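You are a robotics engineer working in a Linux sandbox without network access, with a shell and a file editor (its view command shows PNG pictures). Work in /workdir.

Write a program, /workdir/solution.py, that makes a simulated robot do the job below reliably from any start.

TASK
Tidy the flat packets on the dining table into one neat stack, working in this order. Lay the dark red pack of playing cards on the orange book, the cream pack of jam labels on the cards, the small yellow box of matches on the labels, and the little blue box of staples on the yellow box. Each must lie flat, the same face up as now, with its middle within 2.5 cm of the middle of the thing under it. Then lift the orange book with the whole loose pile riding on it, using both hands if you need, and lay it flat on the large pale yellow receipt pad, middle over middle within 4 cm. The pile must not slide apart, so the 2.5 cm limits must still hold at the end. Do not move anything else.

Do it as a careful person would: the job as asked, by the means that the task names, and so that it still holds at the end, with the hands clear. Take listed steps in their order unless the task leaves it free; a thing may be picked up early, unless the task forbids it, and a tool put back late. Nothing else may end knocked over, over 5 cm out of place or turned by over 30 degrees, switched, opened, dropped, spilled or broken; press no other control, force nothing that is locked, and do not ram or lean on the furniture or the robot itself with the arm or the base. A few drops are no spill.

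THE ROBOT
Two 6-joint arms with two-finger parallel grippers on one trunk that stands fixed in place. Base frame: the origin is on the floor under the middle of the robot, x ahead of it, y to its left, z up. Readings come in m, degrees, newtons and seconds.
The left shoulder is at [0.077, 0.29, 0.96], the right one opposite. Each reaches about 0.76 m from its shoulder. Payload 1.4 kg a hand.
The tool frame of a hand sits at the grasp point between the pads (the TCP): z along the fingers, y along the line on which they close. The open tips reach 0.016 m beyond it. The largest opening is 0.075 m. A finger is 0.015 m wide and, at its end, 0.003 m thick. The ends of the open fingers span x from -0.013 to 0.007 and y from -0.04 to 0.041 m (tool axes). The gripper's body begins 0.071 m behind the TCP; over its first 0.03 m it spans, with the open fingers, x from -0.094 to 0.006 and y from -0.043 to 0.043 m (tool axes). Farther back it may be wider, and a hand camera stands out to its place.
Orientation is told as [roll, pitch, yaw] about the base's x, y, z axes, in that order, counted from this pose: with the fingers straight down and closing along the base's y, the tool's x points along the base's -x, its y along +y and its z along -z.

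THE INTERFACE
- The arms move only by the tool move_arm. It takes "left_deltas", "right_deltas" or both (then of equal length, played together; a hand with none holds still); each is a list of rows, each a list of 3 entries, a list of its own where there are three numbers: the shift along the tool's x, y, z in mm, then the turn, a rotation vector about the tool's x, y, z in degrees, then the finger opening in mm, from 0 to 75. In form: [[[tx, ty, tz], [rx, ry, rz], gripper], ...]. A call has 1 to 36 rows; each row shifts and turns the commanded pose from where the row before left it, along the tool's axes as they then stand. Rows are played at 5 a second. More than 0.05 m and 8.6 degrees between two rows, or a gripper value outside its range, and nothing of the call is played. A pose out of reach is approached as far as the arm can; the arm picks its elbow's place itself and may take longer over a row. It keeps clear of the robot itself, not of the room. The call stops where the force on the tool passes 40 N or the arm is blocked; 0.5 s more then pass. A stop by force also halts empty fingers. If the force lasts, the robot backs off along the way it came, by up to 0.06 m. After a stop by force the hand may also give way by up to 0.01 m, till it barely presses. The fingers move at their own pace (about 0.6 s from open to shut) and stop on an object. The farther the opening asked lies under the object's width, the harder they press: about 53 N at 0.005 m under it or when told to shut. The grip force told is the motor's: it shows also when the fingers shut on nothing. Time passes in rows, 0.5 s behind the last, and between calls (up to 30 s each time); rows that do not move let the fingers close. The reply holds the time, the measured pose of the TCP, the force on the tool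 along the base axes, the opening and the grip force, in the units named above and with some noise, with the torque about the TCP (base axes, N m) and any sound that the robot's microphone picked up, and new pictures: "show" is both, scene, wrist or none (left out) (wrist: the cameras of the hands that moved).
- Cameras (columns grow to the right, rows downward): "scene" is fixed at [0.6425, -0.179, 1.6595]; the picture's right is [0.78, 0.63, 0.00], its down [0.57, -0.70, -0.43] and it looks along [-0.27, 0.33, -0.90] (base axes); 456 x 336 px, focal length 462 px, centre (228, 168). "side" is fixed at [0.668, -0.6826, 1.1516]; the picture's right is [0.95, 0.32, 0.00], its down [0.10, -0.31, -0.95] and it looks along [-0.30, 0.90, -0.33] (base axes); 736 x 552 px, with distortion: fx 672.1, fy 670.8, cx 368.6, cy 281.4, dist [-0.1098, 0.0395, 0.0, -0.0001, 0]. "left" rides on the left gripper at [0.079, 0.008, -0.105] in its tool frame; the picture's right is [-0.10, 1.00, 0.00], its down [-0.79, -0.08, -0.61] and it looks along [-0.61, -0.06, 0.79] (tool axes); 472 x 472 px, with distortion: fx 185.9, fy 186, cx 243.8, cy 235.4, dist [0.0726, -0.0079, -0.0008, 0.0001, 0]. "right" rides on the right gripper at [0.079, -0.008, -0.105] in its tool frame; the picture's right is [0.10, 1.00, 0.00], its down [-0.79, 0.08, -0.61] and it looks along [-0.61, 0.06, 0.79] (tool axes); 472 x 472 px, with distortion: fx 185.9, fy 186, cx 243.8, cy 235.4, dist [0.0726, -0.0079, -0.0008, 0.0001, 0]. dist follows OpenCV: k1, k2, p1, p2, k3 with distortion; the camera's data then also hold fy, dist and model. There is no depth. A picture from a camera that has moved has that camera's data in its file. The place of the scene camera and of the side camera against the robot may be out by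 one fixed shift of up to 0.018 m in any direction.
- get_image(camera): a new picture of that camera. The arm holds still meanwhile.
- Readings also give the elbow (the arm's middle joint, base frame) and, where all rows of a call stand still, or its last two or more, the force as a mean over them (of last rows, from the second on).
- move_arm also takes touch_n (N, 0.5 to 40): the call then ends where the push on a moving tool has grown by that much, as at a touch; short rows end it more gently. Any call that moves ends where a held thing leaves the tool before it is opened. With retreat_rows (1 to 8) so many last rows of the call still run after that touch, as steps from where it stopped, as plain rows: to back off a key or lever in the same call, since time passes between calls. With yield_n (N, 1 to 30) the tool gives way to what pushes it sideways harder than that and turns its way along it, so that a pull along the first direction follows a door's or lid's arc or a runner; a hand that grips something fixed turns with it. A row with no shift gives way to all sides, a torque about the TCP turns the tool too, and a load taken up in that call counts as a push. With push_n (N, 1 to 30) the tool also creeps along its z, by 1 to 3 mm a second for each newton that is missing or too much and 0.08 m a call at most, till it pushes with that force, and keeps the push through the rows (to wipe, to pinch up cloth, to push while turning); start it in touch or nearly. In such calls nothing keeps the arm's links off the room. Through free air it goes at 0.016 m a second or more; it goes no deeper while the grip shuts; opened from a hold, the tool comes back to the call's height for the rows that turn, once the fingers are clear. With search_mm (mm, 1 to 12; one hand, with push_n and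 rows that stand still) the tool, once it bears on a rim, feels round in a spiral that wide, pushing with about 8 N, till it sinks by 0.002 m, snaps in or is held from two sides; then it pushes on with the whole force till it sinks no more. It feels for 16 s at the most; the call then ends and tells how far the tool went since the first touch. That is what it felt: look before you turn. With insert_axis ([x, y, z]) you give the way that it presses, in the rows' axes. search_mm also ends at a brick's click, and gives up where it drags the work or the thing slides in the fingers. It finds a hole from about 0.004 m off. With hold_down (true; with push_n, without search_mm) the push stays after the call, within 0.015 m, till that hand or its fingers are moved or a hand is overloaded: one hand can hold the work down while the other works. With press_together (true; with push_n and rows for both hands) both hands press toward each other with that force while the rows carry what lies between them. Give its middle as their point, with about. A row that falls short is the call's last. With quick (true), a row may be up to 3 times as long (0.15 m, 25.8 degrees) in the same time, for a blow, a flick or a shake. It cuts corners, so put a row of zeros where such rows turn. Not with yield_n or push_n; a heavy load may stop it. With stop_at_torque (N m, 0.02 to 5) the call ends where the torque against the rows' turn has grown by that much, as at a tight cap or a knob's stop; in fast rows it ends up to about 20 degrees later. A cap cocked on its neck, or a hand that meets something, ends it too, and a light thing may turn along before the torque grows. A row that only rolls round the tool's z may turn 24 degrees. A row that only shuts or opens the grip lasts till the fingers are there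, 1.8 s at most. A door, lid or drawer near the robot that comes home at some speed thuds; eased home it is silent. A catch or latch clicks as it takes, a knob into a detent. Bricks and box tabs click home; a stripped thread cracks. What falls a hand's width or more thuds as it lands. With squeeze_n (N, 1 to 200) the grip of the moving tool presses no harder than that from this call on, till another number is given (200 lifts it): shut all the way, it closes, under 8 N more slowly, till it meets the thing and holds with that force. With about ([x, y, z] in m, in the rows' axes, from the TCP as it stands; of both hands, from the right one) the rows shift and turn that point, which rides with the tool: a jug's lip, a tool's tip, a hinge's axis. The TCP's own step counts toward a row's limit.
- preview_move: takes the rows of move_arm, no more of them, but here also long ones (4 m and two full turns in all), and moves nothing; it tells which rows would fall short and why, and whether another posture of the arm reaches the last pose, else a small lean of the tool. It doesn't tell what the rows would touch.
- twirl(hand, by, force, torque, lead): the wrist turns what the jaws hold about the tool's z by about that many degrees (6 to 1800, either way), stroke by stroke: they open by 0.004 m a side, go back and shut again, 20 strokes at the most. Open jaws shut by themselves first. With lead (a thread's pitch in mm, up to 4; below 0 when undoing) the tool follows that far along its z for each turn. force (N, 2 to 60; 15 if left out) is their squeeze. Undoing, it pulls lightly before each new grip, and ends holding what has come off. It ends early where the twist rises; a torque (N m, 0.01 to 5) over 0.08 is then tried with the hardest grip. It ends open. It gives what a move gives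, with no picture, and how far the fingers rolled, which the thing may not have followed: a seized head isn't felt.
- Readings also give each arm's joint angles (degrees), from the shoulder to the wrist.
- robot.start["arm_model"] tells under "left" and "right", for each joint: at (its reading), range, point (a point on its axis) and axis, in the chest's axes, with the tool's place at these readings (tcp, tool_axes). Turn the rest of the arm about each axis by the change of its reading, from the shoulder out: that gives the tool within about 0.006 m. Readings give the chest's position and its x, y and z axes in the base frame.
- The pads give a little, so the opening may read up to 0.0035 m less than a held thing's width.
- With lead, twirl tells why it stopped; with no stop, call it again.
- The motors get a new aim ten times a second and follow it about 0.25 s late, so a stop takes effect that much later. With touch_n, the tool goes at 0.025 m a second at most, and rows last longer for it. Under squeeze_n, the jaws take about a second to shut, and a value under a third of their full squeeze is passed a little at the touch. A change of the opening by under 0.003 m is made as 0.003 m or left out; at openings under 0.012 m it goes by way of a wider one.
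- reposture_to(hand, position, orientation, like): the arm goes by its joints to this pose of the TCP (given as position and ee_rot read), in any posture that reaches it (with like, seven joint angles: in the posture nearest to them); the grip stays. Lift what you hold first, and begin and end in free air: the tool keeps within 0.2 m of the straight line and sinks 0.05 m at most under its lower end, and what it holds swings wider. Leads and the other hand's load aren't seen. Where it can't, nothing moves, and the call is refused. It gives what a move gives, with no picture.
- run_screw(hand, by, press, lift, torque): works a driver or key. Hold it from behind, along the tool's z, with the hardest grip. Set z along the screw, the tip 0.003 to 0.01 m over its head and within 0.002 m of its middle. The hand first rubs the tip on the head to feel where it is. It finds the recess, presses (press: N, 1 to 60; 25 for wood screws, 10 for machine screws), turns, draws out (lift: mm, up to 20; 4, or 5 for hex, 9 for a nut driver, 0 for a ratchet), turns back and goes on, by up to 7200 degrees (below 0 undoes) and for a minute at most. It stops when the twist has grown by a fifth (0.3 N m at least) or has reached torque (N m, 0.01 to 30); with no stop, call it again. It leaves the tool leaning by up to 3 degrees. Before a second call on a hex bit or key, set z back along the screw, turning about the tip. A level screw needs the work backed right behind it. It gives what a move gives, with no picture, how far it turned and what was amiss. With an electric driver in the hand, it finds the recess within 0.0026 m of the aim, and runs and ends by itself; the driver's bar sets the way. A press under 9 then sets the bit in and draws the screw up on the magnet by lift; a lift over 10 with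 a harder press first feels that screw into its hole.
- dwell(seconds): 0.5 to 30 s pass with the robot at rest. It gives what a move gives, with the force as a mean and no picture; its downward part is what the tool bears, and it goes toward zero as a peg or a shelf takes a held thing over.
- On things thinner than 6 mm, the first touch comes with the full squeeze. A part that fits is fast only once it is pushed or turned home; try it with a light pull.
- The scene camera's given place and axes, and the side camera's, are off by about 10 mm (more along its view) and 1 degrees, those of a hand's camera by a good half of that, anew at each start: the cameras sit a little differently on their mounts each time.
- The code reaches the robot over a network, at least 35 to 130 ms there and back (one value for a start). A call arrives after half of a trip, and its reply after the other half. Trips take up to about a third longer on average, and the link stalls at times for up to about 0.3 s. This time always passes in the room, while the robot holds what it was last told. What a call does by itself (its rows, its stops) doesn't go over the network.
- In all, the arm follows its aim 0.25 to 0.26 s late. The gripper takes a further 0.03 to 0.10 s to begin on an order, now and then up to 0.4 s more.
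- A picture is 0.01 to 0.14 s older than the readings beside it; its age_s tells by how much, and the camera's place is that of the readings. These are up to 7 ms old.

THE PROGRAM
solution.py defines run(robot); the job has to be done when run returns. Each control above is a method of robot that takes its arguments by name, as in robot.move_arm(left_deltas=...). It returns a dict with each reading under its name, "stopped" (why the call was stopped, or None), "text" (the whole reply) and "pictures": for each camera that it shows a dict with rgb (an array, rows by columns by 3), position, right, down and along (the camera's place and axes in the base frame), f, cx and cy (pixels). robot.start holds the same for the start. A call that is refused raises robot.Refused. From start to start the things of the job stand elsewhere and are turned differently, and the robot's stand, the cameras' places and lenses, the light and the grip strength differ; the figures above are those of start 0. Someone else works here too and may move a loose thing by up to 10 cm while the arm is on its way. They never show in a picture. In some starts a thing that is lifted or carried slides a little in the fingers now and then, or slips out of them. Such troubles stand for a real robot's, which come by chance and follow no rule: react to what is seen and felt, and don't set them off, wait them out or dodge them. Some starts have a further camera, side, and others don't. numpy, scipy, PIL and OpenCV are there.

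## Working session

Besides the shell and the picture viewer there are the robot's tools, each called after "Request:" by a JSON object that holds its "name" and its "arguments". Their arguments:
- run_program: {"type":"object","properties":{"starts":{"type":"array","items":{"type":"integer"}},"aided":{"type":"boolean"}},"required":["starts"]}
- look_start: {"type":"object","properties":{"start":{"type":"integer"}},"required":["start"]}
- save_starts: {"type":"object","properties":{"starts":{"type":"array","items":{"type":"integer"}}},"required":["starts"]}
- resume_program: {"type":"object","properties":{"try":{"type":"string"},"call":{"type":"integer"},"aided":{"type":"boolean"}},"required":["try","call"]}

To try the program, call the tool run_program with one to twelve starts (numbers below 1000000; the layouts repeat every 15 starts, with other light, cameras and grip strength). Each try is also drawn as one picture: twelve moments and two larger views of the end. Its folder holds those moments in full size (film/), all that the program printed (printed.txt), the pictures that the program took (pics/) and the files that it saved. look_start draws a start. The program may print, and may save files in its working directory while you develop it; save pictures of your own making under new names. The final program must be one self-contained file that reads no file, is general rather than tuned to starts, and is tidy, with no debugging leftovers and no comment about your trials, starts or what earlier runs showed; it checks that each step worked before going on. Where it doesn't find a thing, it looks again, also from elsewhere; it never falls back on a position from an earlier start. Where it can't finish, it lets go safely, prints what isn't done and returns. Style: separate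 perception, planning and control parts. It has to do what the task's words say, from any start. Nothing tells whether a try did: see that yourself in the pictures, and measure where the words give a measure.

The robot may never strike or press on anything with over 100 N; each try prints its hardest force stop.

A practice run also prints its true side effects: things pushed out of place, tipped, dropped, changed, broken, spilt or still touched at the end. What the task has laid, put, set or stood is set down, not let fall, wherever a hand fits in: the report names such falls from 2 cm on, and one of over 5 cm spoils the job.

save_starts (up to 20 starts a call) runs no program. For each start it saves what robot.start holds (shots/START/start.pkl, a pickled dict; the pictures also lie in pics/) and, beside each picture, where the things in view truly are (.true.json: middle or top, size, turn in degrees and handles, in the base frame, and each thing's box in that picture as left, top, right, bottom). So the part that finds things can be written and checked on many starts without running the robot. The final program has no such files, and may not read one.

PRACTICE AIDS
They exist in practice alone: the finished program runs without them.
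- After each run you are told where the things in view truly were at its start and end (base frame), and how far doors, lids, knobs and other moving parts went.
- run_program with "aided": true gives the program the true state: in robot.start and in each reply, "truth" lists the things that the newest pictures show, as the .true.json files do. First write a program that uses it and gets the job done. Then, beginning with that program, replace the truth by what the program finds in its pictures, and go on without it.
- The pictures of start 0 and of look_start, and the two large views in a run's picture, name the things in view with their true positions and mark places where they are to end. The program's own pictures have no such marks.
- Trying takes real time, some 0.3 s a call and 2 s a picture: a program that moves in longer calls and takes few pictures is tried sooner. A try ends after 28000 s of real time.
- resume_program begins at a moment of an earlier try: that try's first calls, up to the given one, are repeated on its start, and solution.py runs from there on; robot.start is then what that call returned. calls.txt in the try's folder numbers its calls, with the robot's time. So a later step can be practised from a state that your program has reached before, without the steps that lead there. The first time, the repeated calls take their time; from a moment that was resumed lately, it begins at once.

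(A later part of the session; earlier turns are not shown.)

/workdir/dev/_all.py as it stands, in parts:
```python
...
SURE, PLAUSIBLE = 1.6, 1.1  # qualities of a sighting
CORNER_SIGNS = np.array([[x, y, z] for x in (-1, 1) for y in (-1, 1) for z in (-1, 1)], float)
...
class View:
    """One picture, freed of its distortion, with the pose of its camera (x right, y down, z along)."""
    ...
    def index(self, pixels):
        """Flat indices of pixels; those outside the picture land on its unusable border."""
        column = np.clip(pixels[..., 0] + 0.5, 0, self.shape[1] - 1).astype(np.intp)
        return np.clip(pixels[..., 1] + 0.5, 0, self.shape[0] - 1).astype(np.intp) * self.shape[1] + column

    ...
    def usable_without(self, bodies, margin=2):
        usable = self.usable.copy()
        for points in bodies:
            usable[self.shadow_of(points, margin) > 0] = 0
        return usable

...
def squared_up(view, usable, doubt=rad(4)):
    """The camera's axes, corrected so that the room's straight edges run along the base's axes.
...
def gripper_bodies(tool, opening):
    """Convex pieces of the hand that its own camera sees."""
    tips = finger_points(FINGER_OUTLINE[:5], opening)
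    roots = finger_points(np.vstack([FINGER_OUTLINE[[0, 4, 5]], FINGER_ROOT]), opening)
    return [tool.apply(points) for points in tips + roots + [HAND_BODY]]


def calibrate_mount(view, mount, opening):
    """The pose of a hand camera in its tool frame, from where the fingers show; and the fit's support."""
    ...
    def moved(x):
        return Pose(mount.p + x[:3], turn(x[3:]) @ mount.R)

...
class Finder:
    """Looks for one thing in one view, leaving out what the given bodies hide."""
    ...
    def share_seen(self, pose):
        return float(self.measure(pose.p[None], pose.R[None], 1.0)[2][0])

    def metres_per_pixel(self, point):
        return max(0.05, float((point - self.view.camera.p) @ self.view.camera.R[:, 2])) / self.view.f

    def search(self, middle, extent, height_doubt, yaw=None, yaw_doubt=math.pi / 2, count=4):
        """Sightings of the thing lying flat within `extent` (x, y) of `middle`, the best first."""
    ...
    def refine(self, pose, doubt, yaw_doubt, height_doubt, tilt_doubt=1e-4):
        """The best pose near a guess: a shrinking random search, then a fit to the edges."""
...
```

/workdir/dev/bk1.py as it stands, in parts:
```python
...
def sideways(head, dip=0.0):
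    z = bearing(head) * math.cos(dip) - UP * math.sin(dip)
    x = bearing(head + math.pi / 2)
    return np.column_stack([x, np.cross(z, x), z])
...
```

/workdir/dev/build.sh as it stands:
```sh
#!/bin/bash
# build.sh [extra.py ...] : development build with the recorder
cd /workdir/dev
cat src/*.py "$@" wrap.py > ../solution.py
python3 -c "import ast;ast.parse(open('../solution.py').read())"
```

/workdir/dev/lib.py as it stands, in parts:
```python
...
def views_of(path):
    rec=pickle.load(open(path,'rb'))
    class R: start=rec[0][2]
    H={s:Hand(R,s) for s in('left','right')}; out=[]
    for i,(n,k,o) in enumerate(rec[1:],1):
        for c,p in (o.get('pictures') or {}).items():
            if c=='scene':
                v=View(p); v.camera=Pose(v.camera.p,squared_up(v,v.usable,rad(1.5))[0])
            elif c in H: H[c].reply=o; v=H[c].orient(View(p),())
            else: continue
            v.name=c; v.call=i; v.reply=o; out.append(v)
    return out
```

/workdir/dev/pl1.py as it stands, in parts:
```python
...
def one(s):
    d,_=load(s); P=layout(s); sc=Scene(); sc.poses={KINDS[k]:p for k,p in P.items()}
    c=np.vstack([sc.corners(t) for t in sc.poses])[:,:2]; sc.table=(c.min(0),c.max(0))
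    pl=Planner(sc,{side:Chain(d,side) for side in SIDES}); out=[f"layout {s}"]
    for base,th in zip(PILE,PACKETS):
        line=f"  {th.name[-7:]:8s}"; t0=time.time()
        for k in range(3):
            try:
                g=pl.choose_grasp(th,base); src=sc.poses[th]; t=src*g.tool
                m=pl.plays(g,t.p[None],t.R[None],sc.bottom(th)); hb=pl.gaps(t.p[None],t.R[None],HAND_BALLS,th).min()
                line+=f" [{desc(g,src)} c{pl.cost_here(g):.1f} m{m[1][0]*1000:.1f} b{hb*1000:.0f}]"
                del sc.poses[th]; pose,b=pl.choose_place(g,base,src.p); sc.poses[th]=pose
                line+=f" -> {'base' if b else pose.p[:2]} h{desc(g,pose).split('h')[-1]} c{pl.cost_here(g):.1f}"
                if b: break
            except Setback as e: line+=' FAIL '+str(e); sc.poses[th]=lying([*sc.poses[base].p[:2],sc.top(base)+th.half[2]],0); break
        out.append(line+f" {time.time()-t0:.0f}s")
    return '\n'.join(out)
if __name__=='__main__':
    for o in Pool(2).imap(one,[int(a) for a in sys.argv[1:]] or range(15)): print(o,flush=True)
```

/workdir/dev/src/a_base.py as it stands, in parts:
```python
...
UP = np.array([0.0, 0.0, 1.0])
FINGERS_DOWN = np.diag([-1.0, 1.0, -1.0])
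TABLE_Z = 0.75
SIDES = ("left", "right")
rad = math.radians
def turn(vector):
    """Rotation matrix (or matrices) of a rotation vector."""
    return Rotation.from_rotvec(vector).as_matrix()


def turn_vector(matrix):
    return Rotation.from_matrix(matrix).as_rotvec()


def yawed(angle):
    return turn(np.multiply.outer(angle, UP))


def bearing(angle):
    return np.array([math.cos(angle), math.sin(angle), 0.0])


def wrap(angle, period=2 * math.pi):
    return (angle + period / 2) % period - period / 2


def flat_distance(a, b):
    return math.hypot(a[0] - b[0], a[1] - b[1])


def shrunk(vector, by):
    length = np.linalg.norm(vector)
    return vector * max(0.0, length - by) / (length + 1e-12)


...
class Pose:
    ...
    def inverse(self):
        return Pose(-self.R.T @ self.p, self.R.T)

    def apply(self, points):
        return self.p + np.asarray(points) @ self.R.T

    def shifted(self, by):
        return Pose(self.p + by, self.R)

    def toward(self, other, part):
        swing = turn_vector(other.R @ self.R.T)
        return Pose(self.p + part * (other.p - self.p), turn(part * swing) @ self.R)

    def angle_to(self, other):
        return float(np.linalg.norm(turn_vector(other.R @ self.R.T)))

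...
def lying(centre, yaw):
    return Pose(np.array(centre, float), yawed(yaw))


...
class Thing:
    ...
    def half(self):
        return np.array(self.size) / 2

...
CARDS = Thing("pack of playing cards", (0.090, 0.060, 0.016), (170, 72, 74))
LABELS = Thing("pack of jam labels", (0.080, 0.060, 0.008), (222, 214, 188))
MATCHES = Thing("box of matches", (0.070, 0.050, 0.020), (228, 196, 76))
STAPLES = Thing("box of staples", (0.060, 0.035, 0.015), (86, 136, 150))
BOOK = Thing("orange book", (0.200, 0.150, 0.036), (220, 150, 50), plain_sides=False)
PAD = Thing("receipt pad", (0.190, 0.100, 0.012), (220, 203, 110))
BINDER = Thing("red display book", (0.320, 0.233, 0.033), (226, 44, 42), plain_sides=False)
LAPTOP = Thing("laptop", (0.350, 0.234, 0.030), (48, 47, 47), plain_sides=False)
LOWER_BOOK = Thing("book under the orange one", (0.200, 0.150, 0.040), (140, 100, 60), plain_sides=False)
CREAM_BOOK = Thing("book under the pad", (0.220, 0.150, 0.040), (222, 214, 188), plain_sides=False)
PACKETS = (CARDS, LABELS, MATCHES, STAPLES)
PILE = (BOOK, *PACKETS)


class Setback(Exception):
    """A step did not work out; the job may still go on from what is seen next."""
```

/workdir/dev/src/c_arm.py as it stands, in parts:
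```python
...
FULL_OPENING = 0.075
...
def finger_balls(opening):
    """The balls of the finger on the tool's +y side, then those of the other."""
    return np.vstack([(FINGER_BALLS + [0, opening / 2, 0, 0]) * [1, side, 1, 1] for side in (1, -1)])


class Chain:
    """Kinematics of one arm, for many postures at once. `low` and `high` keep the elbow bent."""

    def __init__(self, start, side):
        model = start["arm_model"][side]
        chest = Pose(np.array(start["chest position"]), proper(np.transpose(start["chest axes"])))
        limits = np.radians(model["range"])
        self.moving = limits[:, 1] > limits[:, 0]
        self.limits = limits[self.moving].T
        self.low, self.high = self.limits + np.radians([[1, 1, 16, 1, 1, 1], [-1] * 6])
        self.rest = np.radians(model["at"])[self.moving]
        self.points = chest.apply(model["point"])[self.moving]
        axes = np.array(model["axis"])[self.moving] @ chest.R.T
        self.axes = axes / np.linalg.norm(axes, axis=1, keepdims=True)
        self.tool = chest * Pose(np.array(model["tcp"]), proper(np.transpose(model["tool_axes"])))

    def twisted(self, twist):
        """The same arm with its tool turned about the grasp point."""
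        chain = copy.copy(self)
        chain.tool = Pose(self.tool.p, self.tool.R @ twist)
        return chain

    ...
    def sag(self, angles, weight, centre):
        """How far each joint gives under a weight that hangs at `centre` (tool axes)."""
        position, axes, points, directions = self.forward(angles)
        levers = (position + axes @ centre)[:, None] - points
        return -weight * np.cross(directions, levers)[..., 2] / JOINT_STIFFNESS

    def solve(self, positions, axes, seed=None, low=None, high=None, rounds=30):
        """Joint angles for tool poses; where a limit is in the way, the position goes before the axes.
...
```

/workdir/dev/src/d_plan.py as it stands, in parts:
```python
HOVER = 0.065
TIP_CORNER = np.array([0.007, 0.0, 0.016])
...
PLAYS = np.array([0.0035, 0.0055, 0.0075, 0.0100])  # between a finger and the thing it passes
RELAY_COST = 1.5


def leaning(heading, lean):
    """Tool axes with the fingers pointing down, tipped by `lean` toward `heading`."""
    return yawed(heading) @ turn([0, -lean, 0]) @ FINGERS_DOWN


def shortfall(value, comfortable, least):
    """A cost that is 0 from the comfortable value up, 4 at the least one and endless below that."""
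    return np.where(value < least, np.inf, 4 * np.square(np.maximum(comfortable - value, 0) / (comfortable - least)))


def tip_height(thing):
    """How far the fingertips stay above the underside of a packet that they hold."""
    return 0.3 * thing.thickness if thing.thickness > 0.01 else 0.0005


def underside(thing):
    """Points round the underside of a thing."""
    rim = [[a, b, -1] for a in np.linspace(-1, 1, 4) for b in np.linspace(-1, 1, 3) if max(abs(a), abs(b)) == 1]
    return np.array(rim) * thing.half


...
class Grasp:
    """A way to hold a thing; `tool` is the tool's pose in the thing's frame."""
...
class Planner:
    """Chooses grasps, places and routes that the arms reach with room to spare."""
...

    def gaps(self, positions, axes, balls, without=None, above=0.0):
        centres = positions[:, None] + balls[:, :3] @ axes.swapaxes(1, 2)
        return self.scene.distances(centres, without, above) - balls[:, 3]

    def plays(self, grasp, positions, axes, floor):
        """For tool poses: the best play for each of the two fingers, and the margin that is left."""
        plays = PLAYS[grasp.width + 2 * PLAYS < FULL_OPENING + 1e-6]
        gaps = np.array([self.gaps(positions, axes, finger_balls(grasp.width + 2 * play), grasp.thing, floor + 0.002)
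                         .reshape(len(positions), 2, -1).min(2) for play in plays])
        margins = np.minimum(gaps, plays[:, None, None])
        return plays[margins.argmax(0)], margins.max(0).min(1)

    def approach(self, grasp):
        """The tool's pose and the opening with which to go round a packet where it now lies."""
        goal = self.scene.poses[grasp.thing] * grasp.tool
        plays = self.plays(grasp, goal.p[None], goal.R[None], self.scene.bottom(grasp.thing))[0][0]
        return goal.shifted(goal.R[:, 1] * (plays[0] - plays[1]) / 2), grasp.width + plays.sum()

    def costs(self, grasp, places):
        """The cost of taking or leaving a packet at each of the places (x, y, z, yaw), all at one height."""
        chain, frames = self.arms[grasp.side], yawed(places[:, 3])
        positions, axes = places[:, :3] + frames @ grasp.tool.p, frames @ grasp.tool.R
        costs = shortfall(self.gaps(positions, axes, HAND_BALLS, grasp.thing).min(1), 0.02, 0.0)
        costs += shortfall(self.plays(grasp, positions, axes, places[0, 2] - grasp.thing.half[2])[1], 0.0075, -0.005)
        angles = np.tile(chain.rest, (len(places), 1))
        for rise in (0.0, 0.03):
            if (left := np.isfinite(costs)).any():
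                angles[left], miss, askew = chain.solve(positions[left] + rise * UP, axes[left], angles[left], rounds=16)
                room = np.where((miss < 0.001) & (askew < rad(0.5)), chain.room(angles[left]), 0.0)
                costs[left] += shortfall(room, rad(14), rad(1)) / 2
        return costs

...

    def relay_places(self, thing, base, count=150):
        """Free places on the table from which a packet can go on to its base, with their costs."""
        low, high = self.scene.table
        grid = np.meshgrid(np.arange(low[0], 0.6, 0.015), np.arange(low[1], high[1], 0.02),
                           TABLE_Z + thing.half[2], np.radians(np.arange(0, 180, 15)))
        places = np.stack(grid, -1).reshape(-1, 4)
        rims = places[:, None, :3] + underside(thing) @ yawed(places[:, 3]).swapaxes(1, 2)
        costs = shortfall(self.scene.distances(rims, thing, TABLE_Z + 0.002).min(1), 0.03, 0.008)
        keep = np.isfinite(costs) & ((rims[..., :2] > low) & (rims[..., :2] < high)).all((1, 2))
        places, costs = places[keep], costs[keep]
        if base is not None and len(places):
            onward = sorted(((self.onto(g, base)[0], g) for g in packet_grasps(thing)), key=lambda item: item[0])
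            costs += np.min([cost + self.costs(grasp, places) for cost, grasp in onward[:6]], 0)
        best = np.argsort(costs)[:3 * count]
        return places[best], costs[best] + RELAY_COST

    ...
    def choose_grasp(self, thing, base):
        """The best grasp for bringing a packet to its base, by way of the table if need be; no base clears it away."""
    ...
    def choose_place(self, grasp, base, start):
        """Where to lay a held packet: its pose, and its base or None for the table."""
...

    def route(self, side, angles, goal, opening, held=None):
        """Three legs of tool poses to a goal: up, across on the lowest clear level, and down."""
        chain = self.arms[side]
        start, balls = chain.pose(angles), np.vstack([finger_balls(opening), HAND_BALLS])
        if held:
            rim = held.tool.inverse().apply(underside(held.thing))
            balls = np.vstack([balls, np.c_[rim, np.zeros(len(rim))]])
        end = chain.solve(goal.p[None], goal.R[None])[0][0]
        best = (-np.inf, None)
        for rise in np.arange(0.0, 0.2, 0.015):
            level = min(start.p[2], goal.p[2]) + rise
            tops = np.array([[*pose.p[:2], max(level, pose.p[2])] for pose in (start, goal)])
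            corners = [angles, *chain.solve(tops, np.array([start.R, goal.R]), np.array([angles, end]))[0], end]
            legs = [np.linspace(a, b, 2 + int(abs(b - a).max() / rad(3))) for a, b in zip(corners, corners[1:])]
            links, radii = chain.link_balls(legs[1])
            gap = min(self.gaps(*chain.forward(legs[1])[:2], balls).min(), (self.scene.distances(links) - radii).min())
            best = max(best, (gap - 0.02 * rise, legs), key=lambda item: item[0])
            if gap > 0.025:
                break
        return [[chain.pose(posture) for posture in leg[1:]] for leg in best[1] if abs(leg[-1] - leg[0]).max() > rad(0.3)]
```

```bash
cd /workdir/dev && cat > src/b_scene.py <<'E'


def rest_height(thing):
    """The height of a thing's middle before anything is moved."""
    under = LIES_ON.get(thing)
    return (rest_height(under) + under.half[2] if under else TABLE_Z) + thing.half[2]


def alike(thing, a, b):
    return flat_distance(a.p, b.p) < 0.35 * thing.size[1] and abs(wrap(a.yaw - b.yaw, math.pi)) < rad(12)


class Scene:
    """Where the things are believed to lie. Their heights follow from what they lie on."""

    def __init__(self):
        self.poses = {}
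        self.last_seen = {}
        self.refuted = []
        self.table = None

    def top(self, thing):
        return self.poses[thing].p[2] + thing.half[2]

    def bottom(self, thing):
        return self.poses[thing].p[2] - thing.half[2]

    def corners(self, thing):
        return self.poses[thing].apply(CORNER_SIGNS * thing.half)

    def is_over(self, point, thing, margin=0.0):
        local = self.poses[thing].inverse().apply(point)
        return bool((abs(local[:2]) < thing.half[:2] + margin).all())

    def lies_on(self, thing, base, within):
        return (thing in self.poses and base in self.poses and abs(self.bottom(thing) - self.top(base)) < 0.004
                and flat_distance(self.poses[thing].p, self.poses[base].p) < within)

    def riders(self, thing):
        """The packets that lie over a thing, the lowest first."""
        above = [t for t in PACKETS if t in self.poses and self.is_over(self.poses[t].p, thing, 0.01)
                 and self.poses[thing].inverse().apply(self.poses[t].p)[2] > thing.half[2]]
        return sorted(above, key=self.top)

    def move(self, thing, pose):
        """Put a thing elsewhere, with the packets that lie on it."""
        if thing in self.poses and thing in PILE:
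            motion = pose * self.poses[thing].inverse()
            for rider in self.riders(thing):
                self.poses[rider] = motion * self.poses[rider]
        self.poses[thing] = pose

    def forget(self, thing):
        self.last_seen[thing] = self.poses.pop(thing).p

    def distances(self, points, without=(), above=0.0):
        """How far points are from the table and from the things, taken as columns; only tops over `above` count."""
        nearest = points[..., 2] - (TABLE_Z if TABLE_Z > above else 0.0)
        for thing, pose in self.poses.items():
            if thing not in without and self.top(thing) > above:
                local = (points - pose.p) @ pose.R
                beyond = np.concatenate([abs(local[..., :2]), local[..., 2:]], -1) - thing.half
                apart = np.linalg.norm(np.maximum(beyond, 0), axis=-1) + np.minimum(beyond.max(-1), 0)
                nearest = np.minimum(nearest, apart)
        return nearest

    def finder(self, view, thing, height):
        covers = [self.corners(t) for t in self.poses
                  if t is not thing and self.poses[t].p[2] > height + thing.half[2]]
        return Finder(view, thing, view.bodies + covers)

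    def is_free(self, thing, pose):
        """Whether a packet could lie there without sinking into a book."""
        return not any(self.is_over(pose.p, t, 0.5 * thing.half[1]) and self.top(t) > pose.p[2] + 0.008
                       for t in self.poses if thing in PACKETS and t not in PILE)

    def candidates(self, views, thing, middle, extent):
        """Places within `extent` of `middle` where the views agree on the thing, as (merit, pose)."""
        finders = [self.finder(view, thing, middle[2]) for view in views]
        found = [s for finder in finders for s in finder.search(np.array(middle), extent, 0.005, count=3)]
        tried, ranked = [], []
        for guess in sorted(found, key=lambda s: -s.quality):
            pose = guess.pose
            if len(tried) == 5 or not self.is_free(thing, pose) or any(alike(thing, pose, p) for p in tried):
                continue
            tried.append(pose)
            pairs = [(f, f.refine(pose, 0.007, rad(2), 0.005)) for f in finders if f.share_seen(pose) > 0.35]
            if pairs:
                weights = np.array([s.seen ** 2 / f.metres_per_pixel(pose.p) for f, s in pairs]) + 1e-9
                qualities = np.array([s.quality for _, s in pairs])
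                shares = weights * np.maximum(qualities, 0.01) ** 4
                centre = np.average([s.pose.p for _, s in pairs], 0, shares)
                merit = weights @ qualities / (weights.sum() + 0.1 * weights.max())
                merit -= 0.3 * sum(t is thing and alike(thing, pose, p) for t, p in self.refuted)
                yaw = wrap(pairs[shares.argmax()][1].pose.yaw, math.pi)
                ranked.append((float(merit), lying([*centre[:2], middle[2]], yaw)))
        return ranked

    def grounds(self, thing):
        """Where to search for a thing, as (middle, extent)."""
        height = rest_height(thing)
        for upper in (LIES_UNDER.get(thing),):
            if upper in self.poses and thing not in self.last_seen:
                return [([*self.poses[upper].p[:2], height], (0.1, 0.1))]
        if thing not in PACKETS:
            return [([0.58, 0.0, height], (0.16, 0.7 if thing is LAPTOP else 0.36))]
        grounds = [([0.44, 0.03, height], (0.17, 0.48))]
        if thing in self.last_seen:
            grounds += [([*pose.p[:2], self.top(t) + thing.half[2]], (t.half[0],) * 2) for t, pose in self.poses.items()
                        if t is not thing and flat_distance(pose.p, self.last_seen[thing]) < t.half[0] + 0.15]
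        return grounds

    def locate(self, views, thing):
        """Find a thing where it was or, failing that, wherever it could lie. Returns whether it was found."""
        options, known = [], self.poses.get(thing)
        if known:
            self.last_seen[thing] = known.p
            options = [(merit + 0.2, pose) for merit, pose in self.candidates(views, thing, known.p, (0.02, 0.02))]
            if self.riders(thing) or thing not in PILE:
                options.append((SURE, known))
        if max([merit for merit, _ in options], default=0.0) < SURE + 0.1:
            for middle, extent in self.grounds(thing):
                options += [(merit - 0.5 * flat_distance(pose.p, self.last_seen.get(thing, pose.p)), pose)
                            for merit, pose in self.candidates(views, thing, middle, extent)]
        merit, pose = max(options, key=lambda item: item[0], default=(0.0, None))
        if merit < PLAUSIBLE:
            self.poses.pop(thing, None)
        elif known and flat_distance(known.p, pose.p) < 0.012:
            self.move(thing, lying(pose.p, known.yaw + wrap(pose.yaw - known.yaw, math.pi)))
        else:
            self.poses[thing] = pose
        return thing in self.poses

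    def track(self, view, thing, reach=0.12):
        """The thing near where it was last seen or, failing that, within `reach` of there."""
        known = self.poses[thing]
        finder = self.finder(view, thing, known.p[2])
        best = finder.refine(known, 0.007, rad(3), 0.004)
        if reach and best.quality < SURE:
            others = [s for s in finder.search(known.p, (reach, reach), 0.004) if self.is_free(thing, s.pose)]
            best = max([best] + others, key=lambda s: s.quality - flat_distance(s.pose.p, known.p))
        best.pose = lying(best.pose.p, known.yaw + wrap(best.pose.yaw - known.yaw, math.pi))
        return best
E
python3 - <<'E'
p='/workdir/dev/src/b_scene.py'; s=open(p).read()
s=s.replace('''        height = rest_height(thing)
        for upper in (LIES_UNDER.get(thing),):
            if upper in self.poses and thing not in self.last_seen:
                return [([*self.poses[upper].p[:2], height], (0.1, 0.1))]
''','''        height = rest_height(thing)
        upper = next((t for t in LIES_ON if LIES_ON[t] is thing and t in self.poses), None)
        if upper and thing not in self.last_seen:
            return [([*self.poses[upper].p[:2], height], (0.1, 0.1))]
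''')
open(p,'w').write(s)
p='/workdir/dev/src/a_base.py'; s=open(p).read()
s=s.replace('''PILE = (BOOK, *PACKETS)
''','''PILE = (BOOK, *PACKETS)
THINGS = (BOOK, PAD, CREAM_BOOK, BINDER, LOWER_BOOK, LAPTOP, *PACKETS)
LIES_ON = {BOOK: LOWER_BOOK, PAD: CREAM_BOOK, CREAM_BOOK: BINDER}
''')
open(p,'w').write(s)
p='/workdir/dev/src/c_arm.py'; s=open(p).read()
s=s.replace("np.radians([[1, 1, 16, 1, 1, 1], [-1] * 6])","np.radians([[1, 1, 16, 1, 6, 1], [-1, -1, -1, -1, -6, -1]])")
s=s.replace("`low` and `high` keep the elbow bent.","`low` and `high` keep the elbow and wrist bent.")
open(p,'w').write(s)
p='/workdir/dev/src/d_plan.py'; s=open(p).read()
s=s.replace("balls, without=None, above=0.0)","balls, without=(), above=0.0)")
s=s.replace("2 * play), grasp.thing, floor","2 * play), [grasp.thing], floor")
s=s.replace("HAND_BALLS, grasp.thing)","HAND_BALLS, [grasp.thing])")
s=s.replace("distances(rims, thing,","distances(rims, [thing],")
s=s.replace("base, count=150):","base):").replace("[:3 * count]","[:400]")
s=s.replace('''        angles = np.tile(chain.rest, (len(places), 1))
''','''        costs += 0.3 * (1 - grasp.tool.R[2, 2] ** 2)
        angles = np.tile(chain.rest, (len(places), 1))
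''')
s=s.replace('''RELAY_COST = 1.5
''','''RELAY_COST = 1.5
BOOK_WEIGHT = 12.0
BOOK_BITE = np.array([-0.061, -0.046, 0.0])  # how far the fingertips reach round the book, in its own frame
''')
s=s.replace('''def shortfall(''','''def sideways(heading):
    """Tool axes with the fingers level, one above the other, and the camera to their left."""
    return np.column_stack([bearing(heading + math.pi / 2), UP, bearing(heading)])


def shortfall(''',1)
s=s.replace('''    def route(self''','''    def book_grasp(self):
        """A grasp on the book's overhanging edge, close to its near corner, at the heading that suits the wrist."""
        chain, book = self.arms["right"], self.scene.poses[BOOK]
        tools = [Pose(BOOK_BITE - axes @ TIP_CORNER, axes) for axes in map(sideways, np.radians(np.arange(60, 80, 1)))]
        poses = [book * tool for tool in tools]
        positions, axes = np.array([pose.p for pose in poses]), np.array([pose.R for pose in poses])
        low, high = chain.low - rad(20), chain.high + rad(20)
        lifted, miss, _ = chain.solve(positions + HOVER * UP, axes, np.radians([0, 70, 95, -75, 20, 90]), low, high)
        room = chain.room(lifted - chain.sag(lifted, BOOK_WEIGHT, tools[len(tools) // 2].inverse().p)) - 10 * miss
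        if room.max() < rad(-10):
            raise Setback("the right hand cannot take the book where it lies")
        return Grasp("right", BOOK, tools[room.argmax()], BOOK.thickness)

    def book_place(self, grasp):
        """The book's pose on the pad, as near its middle as leaves the lower finger free to draw out."""
        pad, level = self.scene.poses[PAD], yawed(self.scene.poses[BOOK].yaw)
        steps = np.arange(-0.03, 0.001, 0.002)
        offsets = np.stack(np.meshgrid(steps, steps, [0.0]), -1).reshape(-1, 3)
        centres = np.array([*pad.p[:2], self.scene.top(PAD) + BOOK.half[2]]) + offsets
        axes = sideways(math.atan2(grasp.tool.R[1, 2], grasp.tool.R[0, 2]))
        positions = centres + level @ (grasp.tool.p * [1, 1, 0])
        gaps = self.gaps(positions, np.tile(level @ axes, (len(centres), 1, 1)), finger_balls(grasp.width), PILE).min(1)
        costs = np.linalg.norm(offsets, axis=1) + 3 * np.maximum(0.006 - gaps, 0)
        costs[np.linalg.norm(offsets, axis=1) > 0.03] = np.inf
        return Pose(centres[costs.argmin()], level)

    def route(self''')
open(p,'w').write(s)
E
cat > src/e_hand.py <<'E'


# ======================================================================================
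# Control
# ======================================================================================

FEEL_STEP = 0.0025


class Hand:
    """One arm with its gripper and camera.

    Poses given and returned are true ones: the motors' readings corrected by `twist` and `rise`,
    the errors of orientation and of height that the hand's camera last saw.
    """

    def __init__(self, robot, side):
        self.robot, self.side = robot, side
        self.chain = Chain(robot.start, side)
        self.reply = robot.start
        self.command, self.grip = self.reading, FULL_OPENING
        self.twist, self.rise = np.eye(3), 0.0
        self.view = View(robot.start["pictures"][side])
        self.mount = calibrate_mount(self.view, self.reading.inverse() * self.view.camera, self.opening)[0]
        self.orient(())

    @property
    def reading(self):
        axes = Rotation.from_euler("xyz", self.reply[self.side + "_ee_rot"], degrees=True).as_matrix()
        return Pose(np.array(self.reply[self.side + "_position"]), axes @ FINGERS_DOWN)

    @property
    def pose(self):
        reading = self.reading
        return Pose(reading.p + self.rise * UP, reading.R @ self.twist)

    @property
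    def opening(self):
        return self.reply[self.side + "_opening"]

    @property
    def angles(self):
        return self.solved(self.reading, np.radians(self.reply[self.side + "_joint angles"])[self.chain.moving])

    def solved(self, reading, seed):
        low, high = self.chain.limits
        return self.chain.solve(reading.p[None], reading.R[None], seed, low - rad(5), high + rad(5))[0][0]

    def as_read(self, pose):
        return Pose(pose.p - self.rise * UP, pose.R @ self.twist.T)

    def place_view(self):
        self.view.camera, self.view.bodies = self.pose * self.mount, gripper_bodies(self.pose, self.opening)

    def orient(self, held):
        """Learn the hand's twist from its newest picture, and give that picture its camera's true pose."""
        self.place_view()
        axes, doubt = squared_up(self.view, self.view.usable_without(self.view.bodies + list(held), 6))
        twist = self.reading.R.T @ axes @ self.mount.R.T
        if doubt < rad(0.5) and np.linalg.norm(turn_vector(twist)) < rad(10):
            self.twist = twist
        self.place_view()

    def correct_height(self, by):
        self.rise = float(np.clip(self.rise + by, -0.015, 0.015))
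        self.place_view()

    def look(self, held=()):
        self.play([self.row(self.command, self.command)], show="wrist")
        self.view = View(self.reply["pictures"][self.side])
        self.orient(held)
        return self.view

    def row(self, before, after):
        step = before.inverse() * after
        return [(1000 * step.p).tolist(), np.degrees(turn_vector(step.R)).tolist(), 1000 * self.grip]

    def play(self, rows, **options):
        self.reply = self.robot.move_arm(**{self.side + "_deltas": rows}, **options)
        if self.reply["stopped"]:
            self.command = self.reading
            raise Setback(f"the {self.side} hand was stopped: {self.reply['stopped']}")

    def send(self, commands, step):
        """Lead the commanded pose through the given ones, at most `step` a row. Returns whether it got there."""
        poses = [self.command]
        for goal in commands:
            start = poses[-1]
            count = max(1, math.ceil(max(np.linalg.norm(goal.p - start.p) / step, start.angle_to(goal) / rad(7))))
            poses += [start.toward(goal, (k + 1) / count) for k in range(count)]
        for first in range(0, len(poses) - 1, 36):
            part = poses[first:first + 37]
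            self.play([self.row(a, b) for a, b in zip(part, part[1:])])
            self.command = part[-1]
            if "out of reach" in self.reply["text"]:
                self.command = self.reading
                return False
        return True

    def follow(self, path, step=0.03):
        """Move through poses without feedback; the hand must not bear much weight."""
        if np.linalg.norm(self.command.p - self.reading.p) > 0.02 or self.command.angle_to(self.reading) > rad(3):
            self.command = self.reading
        return self.send([self.as_read(pose) for pose in path], step)

    def nudge(self, goal):
        """Shift the command by what the measured pose lacks of a near goal; small errors are let be."""
        pose, now, chain = self.pose, self.angles, self.chain
        swing = shrunk(turn_vector(goal.R @ pose.R.T), rad(0.6))
        wanted = self.as_read(Pose(goal.p, turn(swing) @ pose.R))
        lead = self.solved(self.command, now) - now
        angles = chain.solve(wanted.p[None], wanted.R[None], now, chain.low - lead, chain.high - lead)[0][0]
        self.send([chain.pose(angles + lead)], 0.008)

    def settle(self, goal, within=0.002, tries=4, stride=0.06):
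        """Nudge the hand to a goal, along the straight line to it."""
        start = self.pose
        count = math.ceil(np.linalg.norm(goal.p - start.p) / stride)
        for k in range(1, count):
            self.nudge(start.toward(goal, k / count))
        for _ in range(tries):
            if np.linalg.norm(goal.p - self.pose.p) < within and goal.angle_to(self.pose) < rad(1.5):
                break
            self.nudge(goal)

    def feel(self, goal, way, early, late):
        """Creep along `way` toward `goal` until something stops the hand, at most `late` beyond it.

        Returns whether it was stopped. A stop more than `early` before the goal is a setback.
        """
        stalls = []
        while (gone := (self.pose.p - goal.p) @ way) < late - 0.4 * FEEL_STEP:
            before, step = self.command, FEEL_STEP * (1.6 if gone < -early - 0.004 else 1.0)
            aside = goal.p + gone * way - self.pose.p
            self.nudge(Pose(self.pose.p + shrunk(aside, 0.0004) + step * way, goal.R))
            stalled = (self.pose.p - goal.p) @ way - gone < 0.3 * step
            stalls = stalls + [before] if stalled else []
            if len(stalls) >= (2 if gone > -early else 4):
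                self.send([stalls[0]], 0.008)
                if gone <= -early:
                    raise Setback(f"the {self.side} hand met something {-1000 * gone:.0f} mm early")
                return True
        return False

    def slacken(self):
        """Bring the command back to where the hand rests, so that it no longer bears what it holds."""
        for _ in range(4):
            before = self.reading
            self.send([before.shifted(-0.003 * UP)], 0.005)
            if np.linalg.norm(self.reading.p - before.p) < 0.0015:
                break

    def set_grip(self, opening, squeeze=None):
        self.grip = float(np.clip(opening, 0.0, FULL_OPENING))
        still = [self.row(self.command, self.command)]
        self.play(still, **({} if squeeze is None else {"squeeze_n": squeeze}))
        for _ in range(4):
            before = self.opening
            self.play(still)
            if abs(self.opening - before) < 0.0005:
                break

    def holds(self, width):
        return self.grip == 0.0 and -0.006 < self.opening - width < 0.006
E
cat > src/f_job.py <<'E'


PACKET_SQUEEZE, FULL_SQUEEZE = 15.0, 200.0
WELL_PLACED, STILL_PLACED, ON_THE_PAD = 0.012, 0.022, 0.037
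MOST_SETBACKS, MOST_STEPS = 12, 70

# Where the hands look from, as (x, y, z, lean in degrees): a first round, and another for what that one missed.
LOOKOUTS = ({"left": [(0.38, 0.30, 0.97, 5), (0.38, 0.10, 0.97, 5), (0.42, 0.12, 1.02, 35)],
             "right": [(0.38, -0.02, 0.97, 5), (0.40, -0.22, 0.97, 5), (0.40, -0.15, 1.02, 35)]},
            {"left": [(0.46, 0.38, 0.99, 15), (0.48, 0.20, 1.00, 15), (0.46, 0.04, 1.00, 20)],
             "right": [(0.48, -0.10, 1.00, 15), (0.46, -0.34, 0.99, 15), (0.34, -0.12, 0.97, 20)]})


def parking(side):
    sign = 1 if side == "left" else -1
    return Pose(np.array([0.27, sign * 0.47, 0.98]), leaning(sign * rad(20), rad(10)))


class Job:
    """Does one step at a time, each chosen from what is believed about the scene."""

    def __init__(self, robot):
        self.hands = {side: Hand(robot, side) for side in SIDES}
        self.scene = Scene()
        self.held = None
        self.way_out = None
        self.unsure, self.checked = True, False

    @property
    def planner(self):
        return Planner(self.scene, {side: hand.chain.twisted(hand.twist) for side, hand in self.hands.items()})

    # ---- moving about ----

    def travel(self, hand, goal):
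        for _ in range(3):
            legs = self.planner.route(hand.side, hand.angles, goal, hand.opening, self.held)
            if all(hand.follow(leg) for leg in legs) and (not legs or flat_distance(hand.pose.p, legs[-1][-1].p) < 0.02):
                return
        raise Setback(f"the {hand.side} hand does not get where it is sent")

    def park(self, hand):
        if flat_distance(hand.pose.p, parking(hand.side).p) > 0.03:
            self.travel(hand, parking(hand.side))

    def take_turn(self, side):
        """The hand that is to work next, with the other one out of its way."""
        self.park(self.hands[SIDES[1 - SIDES.index(side)]])
        return self.hands[side]

    def withdraw(self):
        """Bring a hand that is among the things back into free air."""
        if self.way_out:
            hand, goals = self.way_out
            self.way_out = None
            for goal in goals:
                hand.settle(goal, 0.006, 2)

    # ---- looking ----

    def survey(self):
        """Find all things, looking from further places for any that the first round misses."""
        views, missing = [], THINGS
        for lookouts in LOOKOUTS:
            for side in SIDES:
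                hand = self.take_turn(side)
                hand.set_grip(FULL_OPENING)
                for *position, lean in lookouts[side]:
                    self.travel(hand, Pose(np.array(position), leaning(0.0, rad(lean))))
                    views.append(hand.look())
            missing = [thing for thing in missing if not self.scene.locate(views, thing)]
            needed = [thing for thing in missing if thing in PILE or thing is PAD]
            if not needed:
                break
        else:
            raise Setback("cannot find the " + ", the ".join(thing.name for thing in needed))
        if self.scene.table is None:
            corners = np.vstack([self.scene.corners(thing) for thing in self.scene.poses])[:, :2]
            self.scene.table = corners.min(0), corners.max(0)
        self.unsure = False

    def sight(self, hand, thing):
        """Correct the belief about a thing, and the hand's height, from the hand's newest picture."""
        scene = self.scene
        known, sighting = scene.poses[thing], scene.track(hand.view, thing)
        note("sight", hand, thing, sighting)
        if sighting.quality < PLAUSIBLE:
            scene.refuted.append((thing, known))
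            raise Setback(f"the {thing.name} is not where it was")
        hand.correct_height(known.p[2] - sighting.pose.p[2])
        scene.move(thing, lying([*sighting.pose.p[:2], known.p[2]], sighting.pose.yaw))

    def glance(self, hand, things):
        """Correct the belief about those of the things that the hand's newest picture shows clearly."""
        scene = self.scene
        for thing in things:
            known = scene.poses[thing]
            if scene.finder(hand.view, thing, known.p[2]).share_seen(known) > 0.5:
                sighting = scene.track(hand.view, thing, 0.04 if scene.riders(thing) else 0.12)
                note("glance", hand, thing, sighting)
                if sighting.quality > SURE:
                    scene.poses[thing] = lying([*sighting.pose.p[:2], known.p[2]], sighting.pose.yaw)

    def look_at(self, hand, thing):
        """Sight a thing; one that is part of the pile is measured against the book in the same picture."""
        if thing in self.scene.riders(BOOK):
            self.sight(hand, BOOK)
        self.sight(hand, thing)

    def look_holding(self, hand):
        """Take a picture, and see how the packet sits between the fingers."""
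        grasp = self.held
        view = hand.look([(hand.pose * grasp.tool.inverse()).apply(CORNER_SIGNS * grasp.thing.half)])
        if not hand.holds(grasp.width):
            raise Setback(f"the {grasp.thing.name} has left the fingers")
        finder, expected = Finder(view, grasp.thing, view.bodies), hand.pose * grasp.tool.inverse()
        sighting = finder.refine(expected, 0.003, rad(2), 0.002, rad(2))
        if sighting.quality < SURE:
            sighting = max(sighting, finder.refine(expected, 0.008, rad(2), 0.005, rad(8)), key=lambda s: s.quality)
        note("held", hand, grasp.thing, sighting)
        if sighting.quality > PLAUSIBLE:
            self.held = replace(grasp, tool=sighting.pose.inverse() * hand.pose)
        view.bodies.append((hand.pose * self.held.tool.inverse()).apply(CORNER_SIGNS * grasp.thing.half))

    # ---- the packets ----

    def pick(self, thing, base):
        """Take up a packet. If it turns out to lie elsewhere, return so that the grasp is chosen anew."""
        scene, grasp = self.scene, self.planner.choose_grasp(thing, base)
        hand, planned = self.take_turn(grasp.side), scene.poses[thing]
        say("pick", thing.name, grasp.side, "lean", np.degrees(np.arccos(-grasp.tool.R[2, 2])).round(), "width", grasp.width)
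        goal, opening = self.planner.approach(grasp)
        hand.set_grip(opening)
        self.travel(hand, goal.shifted(HOVER * UP))
        overlap = thing.thickness - tip_height(thing)
        for height, shift, swing in ((overlap + 0.012, 0.015, rad(8)), (overlap + 0.008, 0.006, rad(4))):
            hand.look()
            self.look_at(hand, thing)
            self.glance(hand, [t for t in PACKETS if t is not thing and t not in scene.riders(BOOK)])
            seen = scene.poses[thing]
            if flat_distance(seen.p, planned.p) > shift or abs(wrap(seen.yaw - planned.yaw)) > swing:
                return
            planned, (goal, opening) = seen, self.planner.approach(grasp)
            if abs(opening - hand.grip) > 0.001:
                hand.set_grip(opening)
            self.way_out = hand, [goal.shifted(HOVER * UP)]
            hand.settle(goal.shifted(height * UP))
        hand.feel(goal, -UP, overlap - 0.004, 0.003 if tip_height(thing) < 0.002 else 0.0)
        hand.set_grip(0.0, PACKET_SQUEEZE)
        if not hand.holds(grasp.width):
            hand.set_grip(opening)
            raise Setback(f"the fingers did not close on the {thing.name}")
        tool = scene.poses[thing].inverse() * hand.pose
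        self.held = replace(grasp, tool=Pose(tool.p - grasp.tool.R[:, 1] * (tool.p @ grasp.tool.R[:, 1]), grasp.tool.R))
        scene.forget(thing)
        self.withdraw()
        self.look_holding(hand)

    def lay(self, base):
        """Lay the held packet on its base if that can be reached, else on a free part of the table."""
        scene, hand, thing = self.scene, self.hands[self.held.side], self.held.thing
        place, base = self.planner.choose_place(self.held, base, hand.pose.p)
        say("lay", thing.name, "on", base and base.name, place.p, math.degrees(place.yaw))
        self.travel(hand, (place * self.held.tool).shifted(HOVER * UP))
        self.look_holding(hand)
        if base:
            before = scene.poses[base]
            self.look_at(hand, base)
            if flat_distance(before.p, scene.poses[base].p) > 0.02:
                return
            place = scene.poses[base] * before.inverse() * place
        else:
            self.glance(hand, [t for t in PACKETS if t in scene.poses and t not in scene.riders(BOOK)])
            if scene.distances(place.apply(underside(thing)), above=TABLE_Z + 0.002).min() < 0.004:
                return
        self.way_out = hand, [(place * self.held.tool).shifted(HOVER * UP)]
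        hand.settle((place * self.held.tool).shifted(0.015 * UP))
        self.look_holding(hand)
        goal = place * self.held.tool
        tips = self.held.tool.apply(TIP_CORNER)[2] + thing.half[2]
        hand.feel(goal, -UP, 0.008, min(0.003, tips - 0.001))
        grasp, self.held = self.held, None
        scene.poses[thing] = lying([*(hand.pose * grasp.tool.inverse()).p[:2], place.p[2]], place.yaw)
        hand.set_grip(grasp.width + 2 * PLAYS[1])
        self.withdraw()
        hand.look()
        self.look_at(hand, thing)

    def next_packet(self):
        """The packet to move next and its base, which is None if it only has to get out of the way."""
        scene = self.scene
        for base, thing in zip(PILE, PACKETS):
            if not scene.lies_on(thing, base, STILL_PLACED if scene.riders(thing) else WELL_PLACED):
                place = scene.poses[base]
                in_the_way = scene.riders(thing) + [t for t in scene.riders(base) if t is not thing
                                                    and flat_distance(scene.poses[t].p, place.p) < 0.11]
                return (max(in_the_way, key=scene.top), None) if in_the_way else (thing, base)
        return None

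    # ---- the book ----

    def watch_book(self, watcher, hand):
        """See the lifted book from the other hand's camera, and from that how it sits in the fingers."""
        scene, grasp = self.scene, self.held
        scene.move(BOOK, hand.pose * grasp.tool.inverse())
        view = watcher.look([scene.corners(thing) for thing in PILE])
        view.bodies += gripper_bodies(hand.pose, hand.opening)
        finder = Finder(view, BOOK, view.bodies + [scene.corners(thing) for thing in scene.riders(BOOK)])
        sighting = max((finder.refine(scene.poses[BOOK], doubt, 6 * doubt, doubt, 6 * doubt) for doubt in (0.004, 0.012)),
                       key=lambda s: s.quality)
        note("watch", watcher, BOOK, sighting)
        if not hand.holds(grasp.width) or sighting.quality < PLAUSIBLE:
            raise Setback("the book is not in the fingers as it should be")
        scene.move(BOOK, sighting.pose)
        self.held = replace(grasp, tool=sighting.pose.inverse() * hand.pose)

    def take_book(self):
        scene, hand, watcher = self.scene, self.take_turn("right"), self.hands["left"]
        hand.set_grip(BOOK.thickness + 0.016)
        for height, move in ((0.05, self.travel), (0.002, Hand.settle)):
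            grasp = self.planner.book_grasp()
            goal = scene.poses[BOOK] * grasp.tool
            way = goal.R[:, 2]
            goal = Pose(goal.p + 0.001 * UP, turn(rad(3) * goal.R[:, 0]) @ goal.R)
            move(hand, goal.shifted(height * UP - 0.042 * way))
            self.way_out = hand, [goal.shifted(0.002 * UP - 0.042 * way), goal.shifted(HOVER * UP - 0.042 * way)]
            hand.look()
            self.sight(hand, BOOK)
        say("book heading", math.degrees(math.atan2(way[1], way[0])), np.degrees(hand.angles))
        goal = Pose((scene.poses[BOOK] * grasp.tool).p + 0.001 * UP, goal.R)
        hand.settle(goal.shifted(-0.036 * way))
        hand.feel(goal, way, 0.010, 0.003)
        hand.set_grip(0.0, FULL_SQUEEZE)
        if not hand.holds(grasp.width):
            hand.set_grip(BOOK.thickness + 0.016)
            raise Setback("the fingers did not close on the book")
        self.held, self.way_out = replace(grasp, tool=scene.poses[BOOK].inverse() * hand.pose), None
        self.travel_free(watcher, Pose(np.array([0.42, scene.poses[PAD].p[1] - 0.03, 1.03]), leaning(0.0, rad(35))))
        watcher.look()
        self.sight(watcher, PAD)
        self.glance(watcher, [t for t in (CREAM_BOOK, LOWER_BOOK) if t in scene.poses])

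    def travel_free(self, hand, goal):
        held, self.held = self.held, None
        try:
            self.travel(hand, goal)
        finally:
            self.held = held

    def carry_book(self):
        scene, hand, watcher = self.scene, self.hands["right"], self.hands["left"]
        place, start = self.planner.book_place(self.held), scene.poses[BOOK]
        say("book place", place.p - scene.poses[PAD].p)
        level, high = yawed(start.yaw), place.p[2] + 0.022
        self.watch_book(watcher, hand)
        start = scene.poses[BOOK]
        for centre, tries in (([*start.p[:2], start.p[2] + 0.02], 8), ([*start.p[:2], high], 4),
                              ([*(start.p + place.p)[:2] / 2, high], 1), ([*place.p[:2], high], 3),
                              (place.p + 0.008 * UP, 4)):
            hand.settle(Pose(np.array(centre), level) * self.held.tool, 0.003, tries, 0.03)
            self.watch_book(watcher, hand)
        hand.feel(place * self.held.tool, -UP, 0.010, 0.002)
        hand.slacken()
        self.watch_book(watcher, hand)
        self.held = None
        hand.set_grip(BOOK.thickness + 0.007)
        way = hand.pose.R[:, 2] * [1, 1, 0]
        hand.settle(hand.pose.shifted(-0.05 * way), 0.006, 1, 0.01)
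        hand.settle(hand.pose.shifted(0.05 * UP - 0.01 * way), 0.01, 1)
        scene.move(BOOK, lying([*scene.poses[BOOK].p[:2], place.p[2]], scene.poses[BOOK].yaw))
        watcher.look()
        self.sight(watcher, BOOK)
        self.glance(watcher, PACKETS)

    # ---- the order of work ----

    def step(self):
        """Do the next thing that is needed. Returns whether there was one."""
        if self.held and not self.hands[self.held.side].holds(self.held.width):
            self.scene.last_seen[self.held.thing] = self.hands[self.held.side].pose.p
            self.held, self.unsure = None, True
        self.withdraw()
        if self.held and self.held.thing is BOOK:
            self.carry_book()
        elif self.held:
            self.lay(None if self.unsure else self.base)
        elif self.unsure:
            self.survey()
        elif move := self.next_packet():
            self.base = move[1]
            self.pick(*move)
        elif not self.scene.lies_on(BOOK, PAD, ON_THE_PAD):
            self.take_book()
        else:
            return False
        return True

    def carry_out(self):
        setbacks = 0
        for _ in range(MOST_STEPS):
            try:
                if not self.step():
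                    break
            except Setback as setback:
                print(f"Setback: {setback}.")
                setbacks, self.unsure = setbacks + 1, True
                if setbacks > MOST_SETBACKS:
                    break
        for hand in self.hands.values():
            self.park(hand)


def run(robot):
    Job(robot).carry_out()
E
cat > wrap.py <<'E'


# ---- development recorder ----
import pickle as _pickle

_TRUE = {CARDS: "pack of playing cards", LABELS: "pack of jam labels", MATCHES: "box of matches", STAPLES: "box of staples",
         BOOK: "confitures cookery book", PAD: "pad of rent receipts", LOWER_BOOK: "pains cookery book", CREAM_BOOK: "conserves cookery book"}


def say(*a):
    print(f"[{len(REC.log) - 1}]", *[round(x, 4) if isinstance(x, float) else x for x in a])


def note(tag, hand, thing, s):
    t = {x["name"]: x for x in hand.reply.get("truth") or []}.get(_TRUE.get(thing))
    err = "" if t is None else f" err {(1000 * (s.pose.p - t['centre'])).round(1)} truetilt {t.get('tilt')}"
    _NOTES.append((tag, len(REC.log) - 1, hand.side, thing.name, s.pose.p, s.pose.R, hand.view.camera.p, hand.view.camera.R, s.quality))
    say(" ", tag, hand.side[0], thing.name[-7:], f"q {s.quality:.2f} seen {s.seen:.2f}", s.pose.p.round(3), f"yaw {math.degrees(s.pose.yaw):.0f} tilt {math.degrees(s.pose.tilt):.1f} rise {1000 * hand.rise:.1f}" + err)


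class _Rec:
    def __init__(self, robot):
        self._r, self.start, self.Refused = robot, robot.start, robot.Refused
        self.log = [("start", {}, robot.start)]

    def __getattr__(self, name):
        def call(**k):
            out = getattr(self._r, name)(**k)
            self.log.append((name, dict(k, notes=_NOTES[:]), out))
            _NOTES.clear()
            return out
        return call


_NOTES = []
_run = run


def run(robot):
    global REC
    np.set_printoptions(precision=4, suppress=True, linewidth=200)
    REC = _Rec(robot)
    try:
        _run(REC)
    finally:
        REC.log.append(("end", dict(notes=_NOTES[:]), {}))
        _pickle.dump(REC.log, open("rec.pkl", "wb"))
E
python3 - <<'E'
p='/workdir/dev/lib.py'; s=open(p).read()
s=s.replace("H[c].reply=o; v=H[c].orient(View(p),())","H[c].reply=o; v=H[c].view=View(p); H[c].orient(())")
open(p,'w').write(s)
p='/workdir/dev/pl1.py'; s=open(p).read()
s=s.replace("HAND_BALLS,th)","HAND_BALLS,[th])")
s=s.replace("    return '\\n'.join(out)","""    g=pl.book_grasp(); pp=pl.book_place(g); out.append(f"  book heading {math.degrees(math.atan2(g.tool.R[1,2],g.tool.R[0,2])):.0f} offset {pp.p-sc.poses[PAD].p}")
    ch=pl.arms['right']; pk=parking('right'); q,m,a=ch.solve(pk.p[None],pk.R[None]); goal=sc.poses[BOOK]*g.tool; goal=goal.shifted(0.05*UP-0.042*goal.R[:,2])
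    legs=pl.route('right',q[0],goal,0.052); out.append(f"  park {np.degrees(q[0]).round()} legs {[len(l) for l in legs]} miss {legs[-1][-1].p-goal.p} {math.degrees(goal.angle_to(legs[-1][-1])):.1f} zs {np.array([p.p[2] for l in legs for p in l])[::4]}")
    return '\\n'.join(out)""")
open(p,'w').write(s)
E
OMP_NUM_THREADS=1 python3 pl1.py 0 3 13; ./build.sh
```

```text
layout 0
  g cards  [r w60 lean35 h90 c1.4 m0.5 b23] -> base h-0 c0.1 0s
   labels  [r w60 lean30 h52 c0.1 m7.5 b47] -> base h-0 c0.1 0s
  matches  [r w50 lean30 h85 c0.1 m10.0 b45] -> base h-0 c0.1 0s
  staples  [l w35 lean40 h-61 c0.1 m10.0 b28] -> base h-15 c0.1 0s
  book heading 78 offset [-0.022 -0.016  0.024]
  park [-38.  -0. 104.  67.  87. -18.] legs [47, 2] miss [-0.  0.  0.] 0.0 zs [0.975 0.956 0.943 0.934 0.929 0.927 0.926 0.924 0.922 0.917 0.908 0.896 0.858]
layout 3
  g cards  [l w60 lean40 h-90 c0.1 m7.5 b29] -> base h-30 c0.2 0s
   labels  [r w60 lean30 h27 c0.1 m7.5 b47] -> base h-30 c0.1 0s
  matches  [r w50 lean35 h93 c0.1 m10.0 b27] -> base h-30 c0.1 0s
  staples  [r w60 lean30 h32 c0.1 m7.5 b49] -> base h60 c0.1 0s
  book heading 73 offset [-0.018 -0.01   0.024]
  park [-38.  -0. 104.  67.  87. -18.] legs [48, 2] miss [-0.  0.  0.] 0.0 zs [0.974 0.955 0.941 0.932 0.927 0.924 0.923 0.922 0.92  0.916 0.909 0.899 0.873]
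layout 13
  g cards  [l w60 lean35 h-90 c0.5 m3.4 b41] -> [0.384 0.159] h30 c0.1 [r w60 lean20 h30 c0.0 m7.5 b72] -> base h-0 c0.0 5s
   labels  [r w60 lean20 h-9 c0.0 m7.5 b35] -> base h-0 c0.0 0s
  matches  [r w50 lean20 h-28 c0.0 m10.0 b69] -> base h-0 c0.0 0s
  staples  [r w35 lean25 h96 c0.1 m10.0 b61] -> base h-0 c0.1 0s
  book heading 69 offset [-0.016 -0.01   0.024]
  park [-38.  -0. 104.  67.  87. -18.] legs [48, 2] miss [0. 0. 0.] 2.4 zs [0.974 0.954 0.94  0.93  0.924 0.921 0.92  0.92  0.918 0.914 0.908 0.898 0.873]
```

```bash
cd /workdir/dev && sed -i 's/np.arange(60, 80, 1)/np.arange(60, 76, 1)/' src/d_plan.py && sed -i 's/^        self.held = None\n        self.way_out/X/; s/^        self.way_out = None$/        self.way_out = self.base = None/' src/f_job.py && grep -n "self.base = None" src/f_job.py && ./build.sh
```

```text
26:        self.way_out = self.base = None
```

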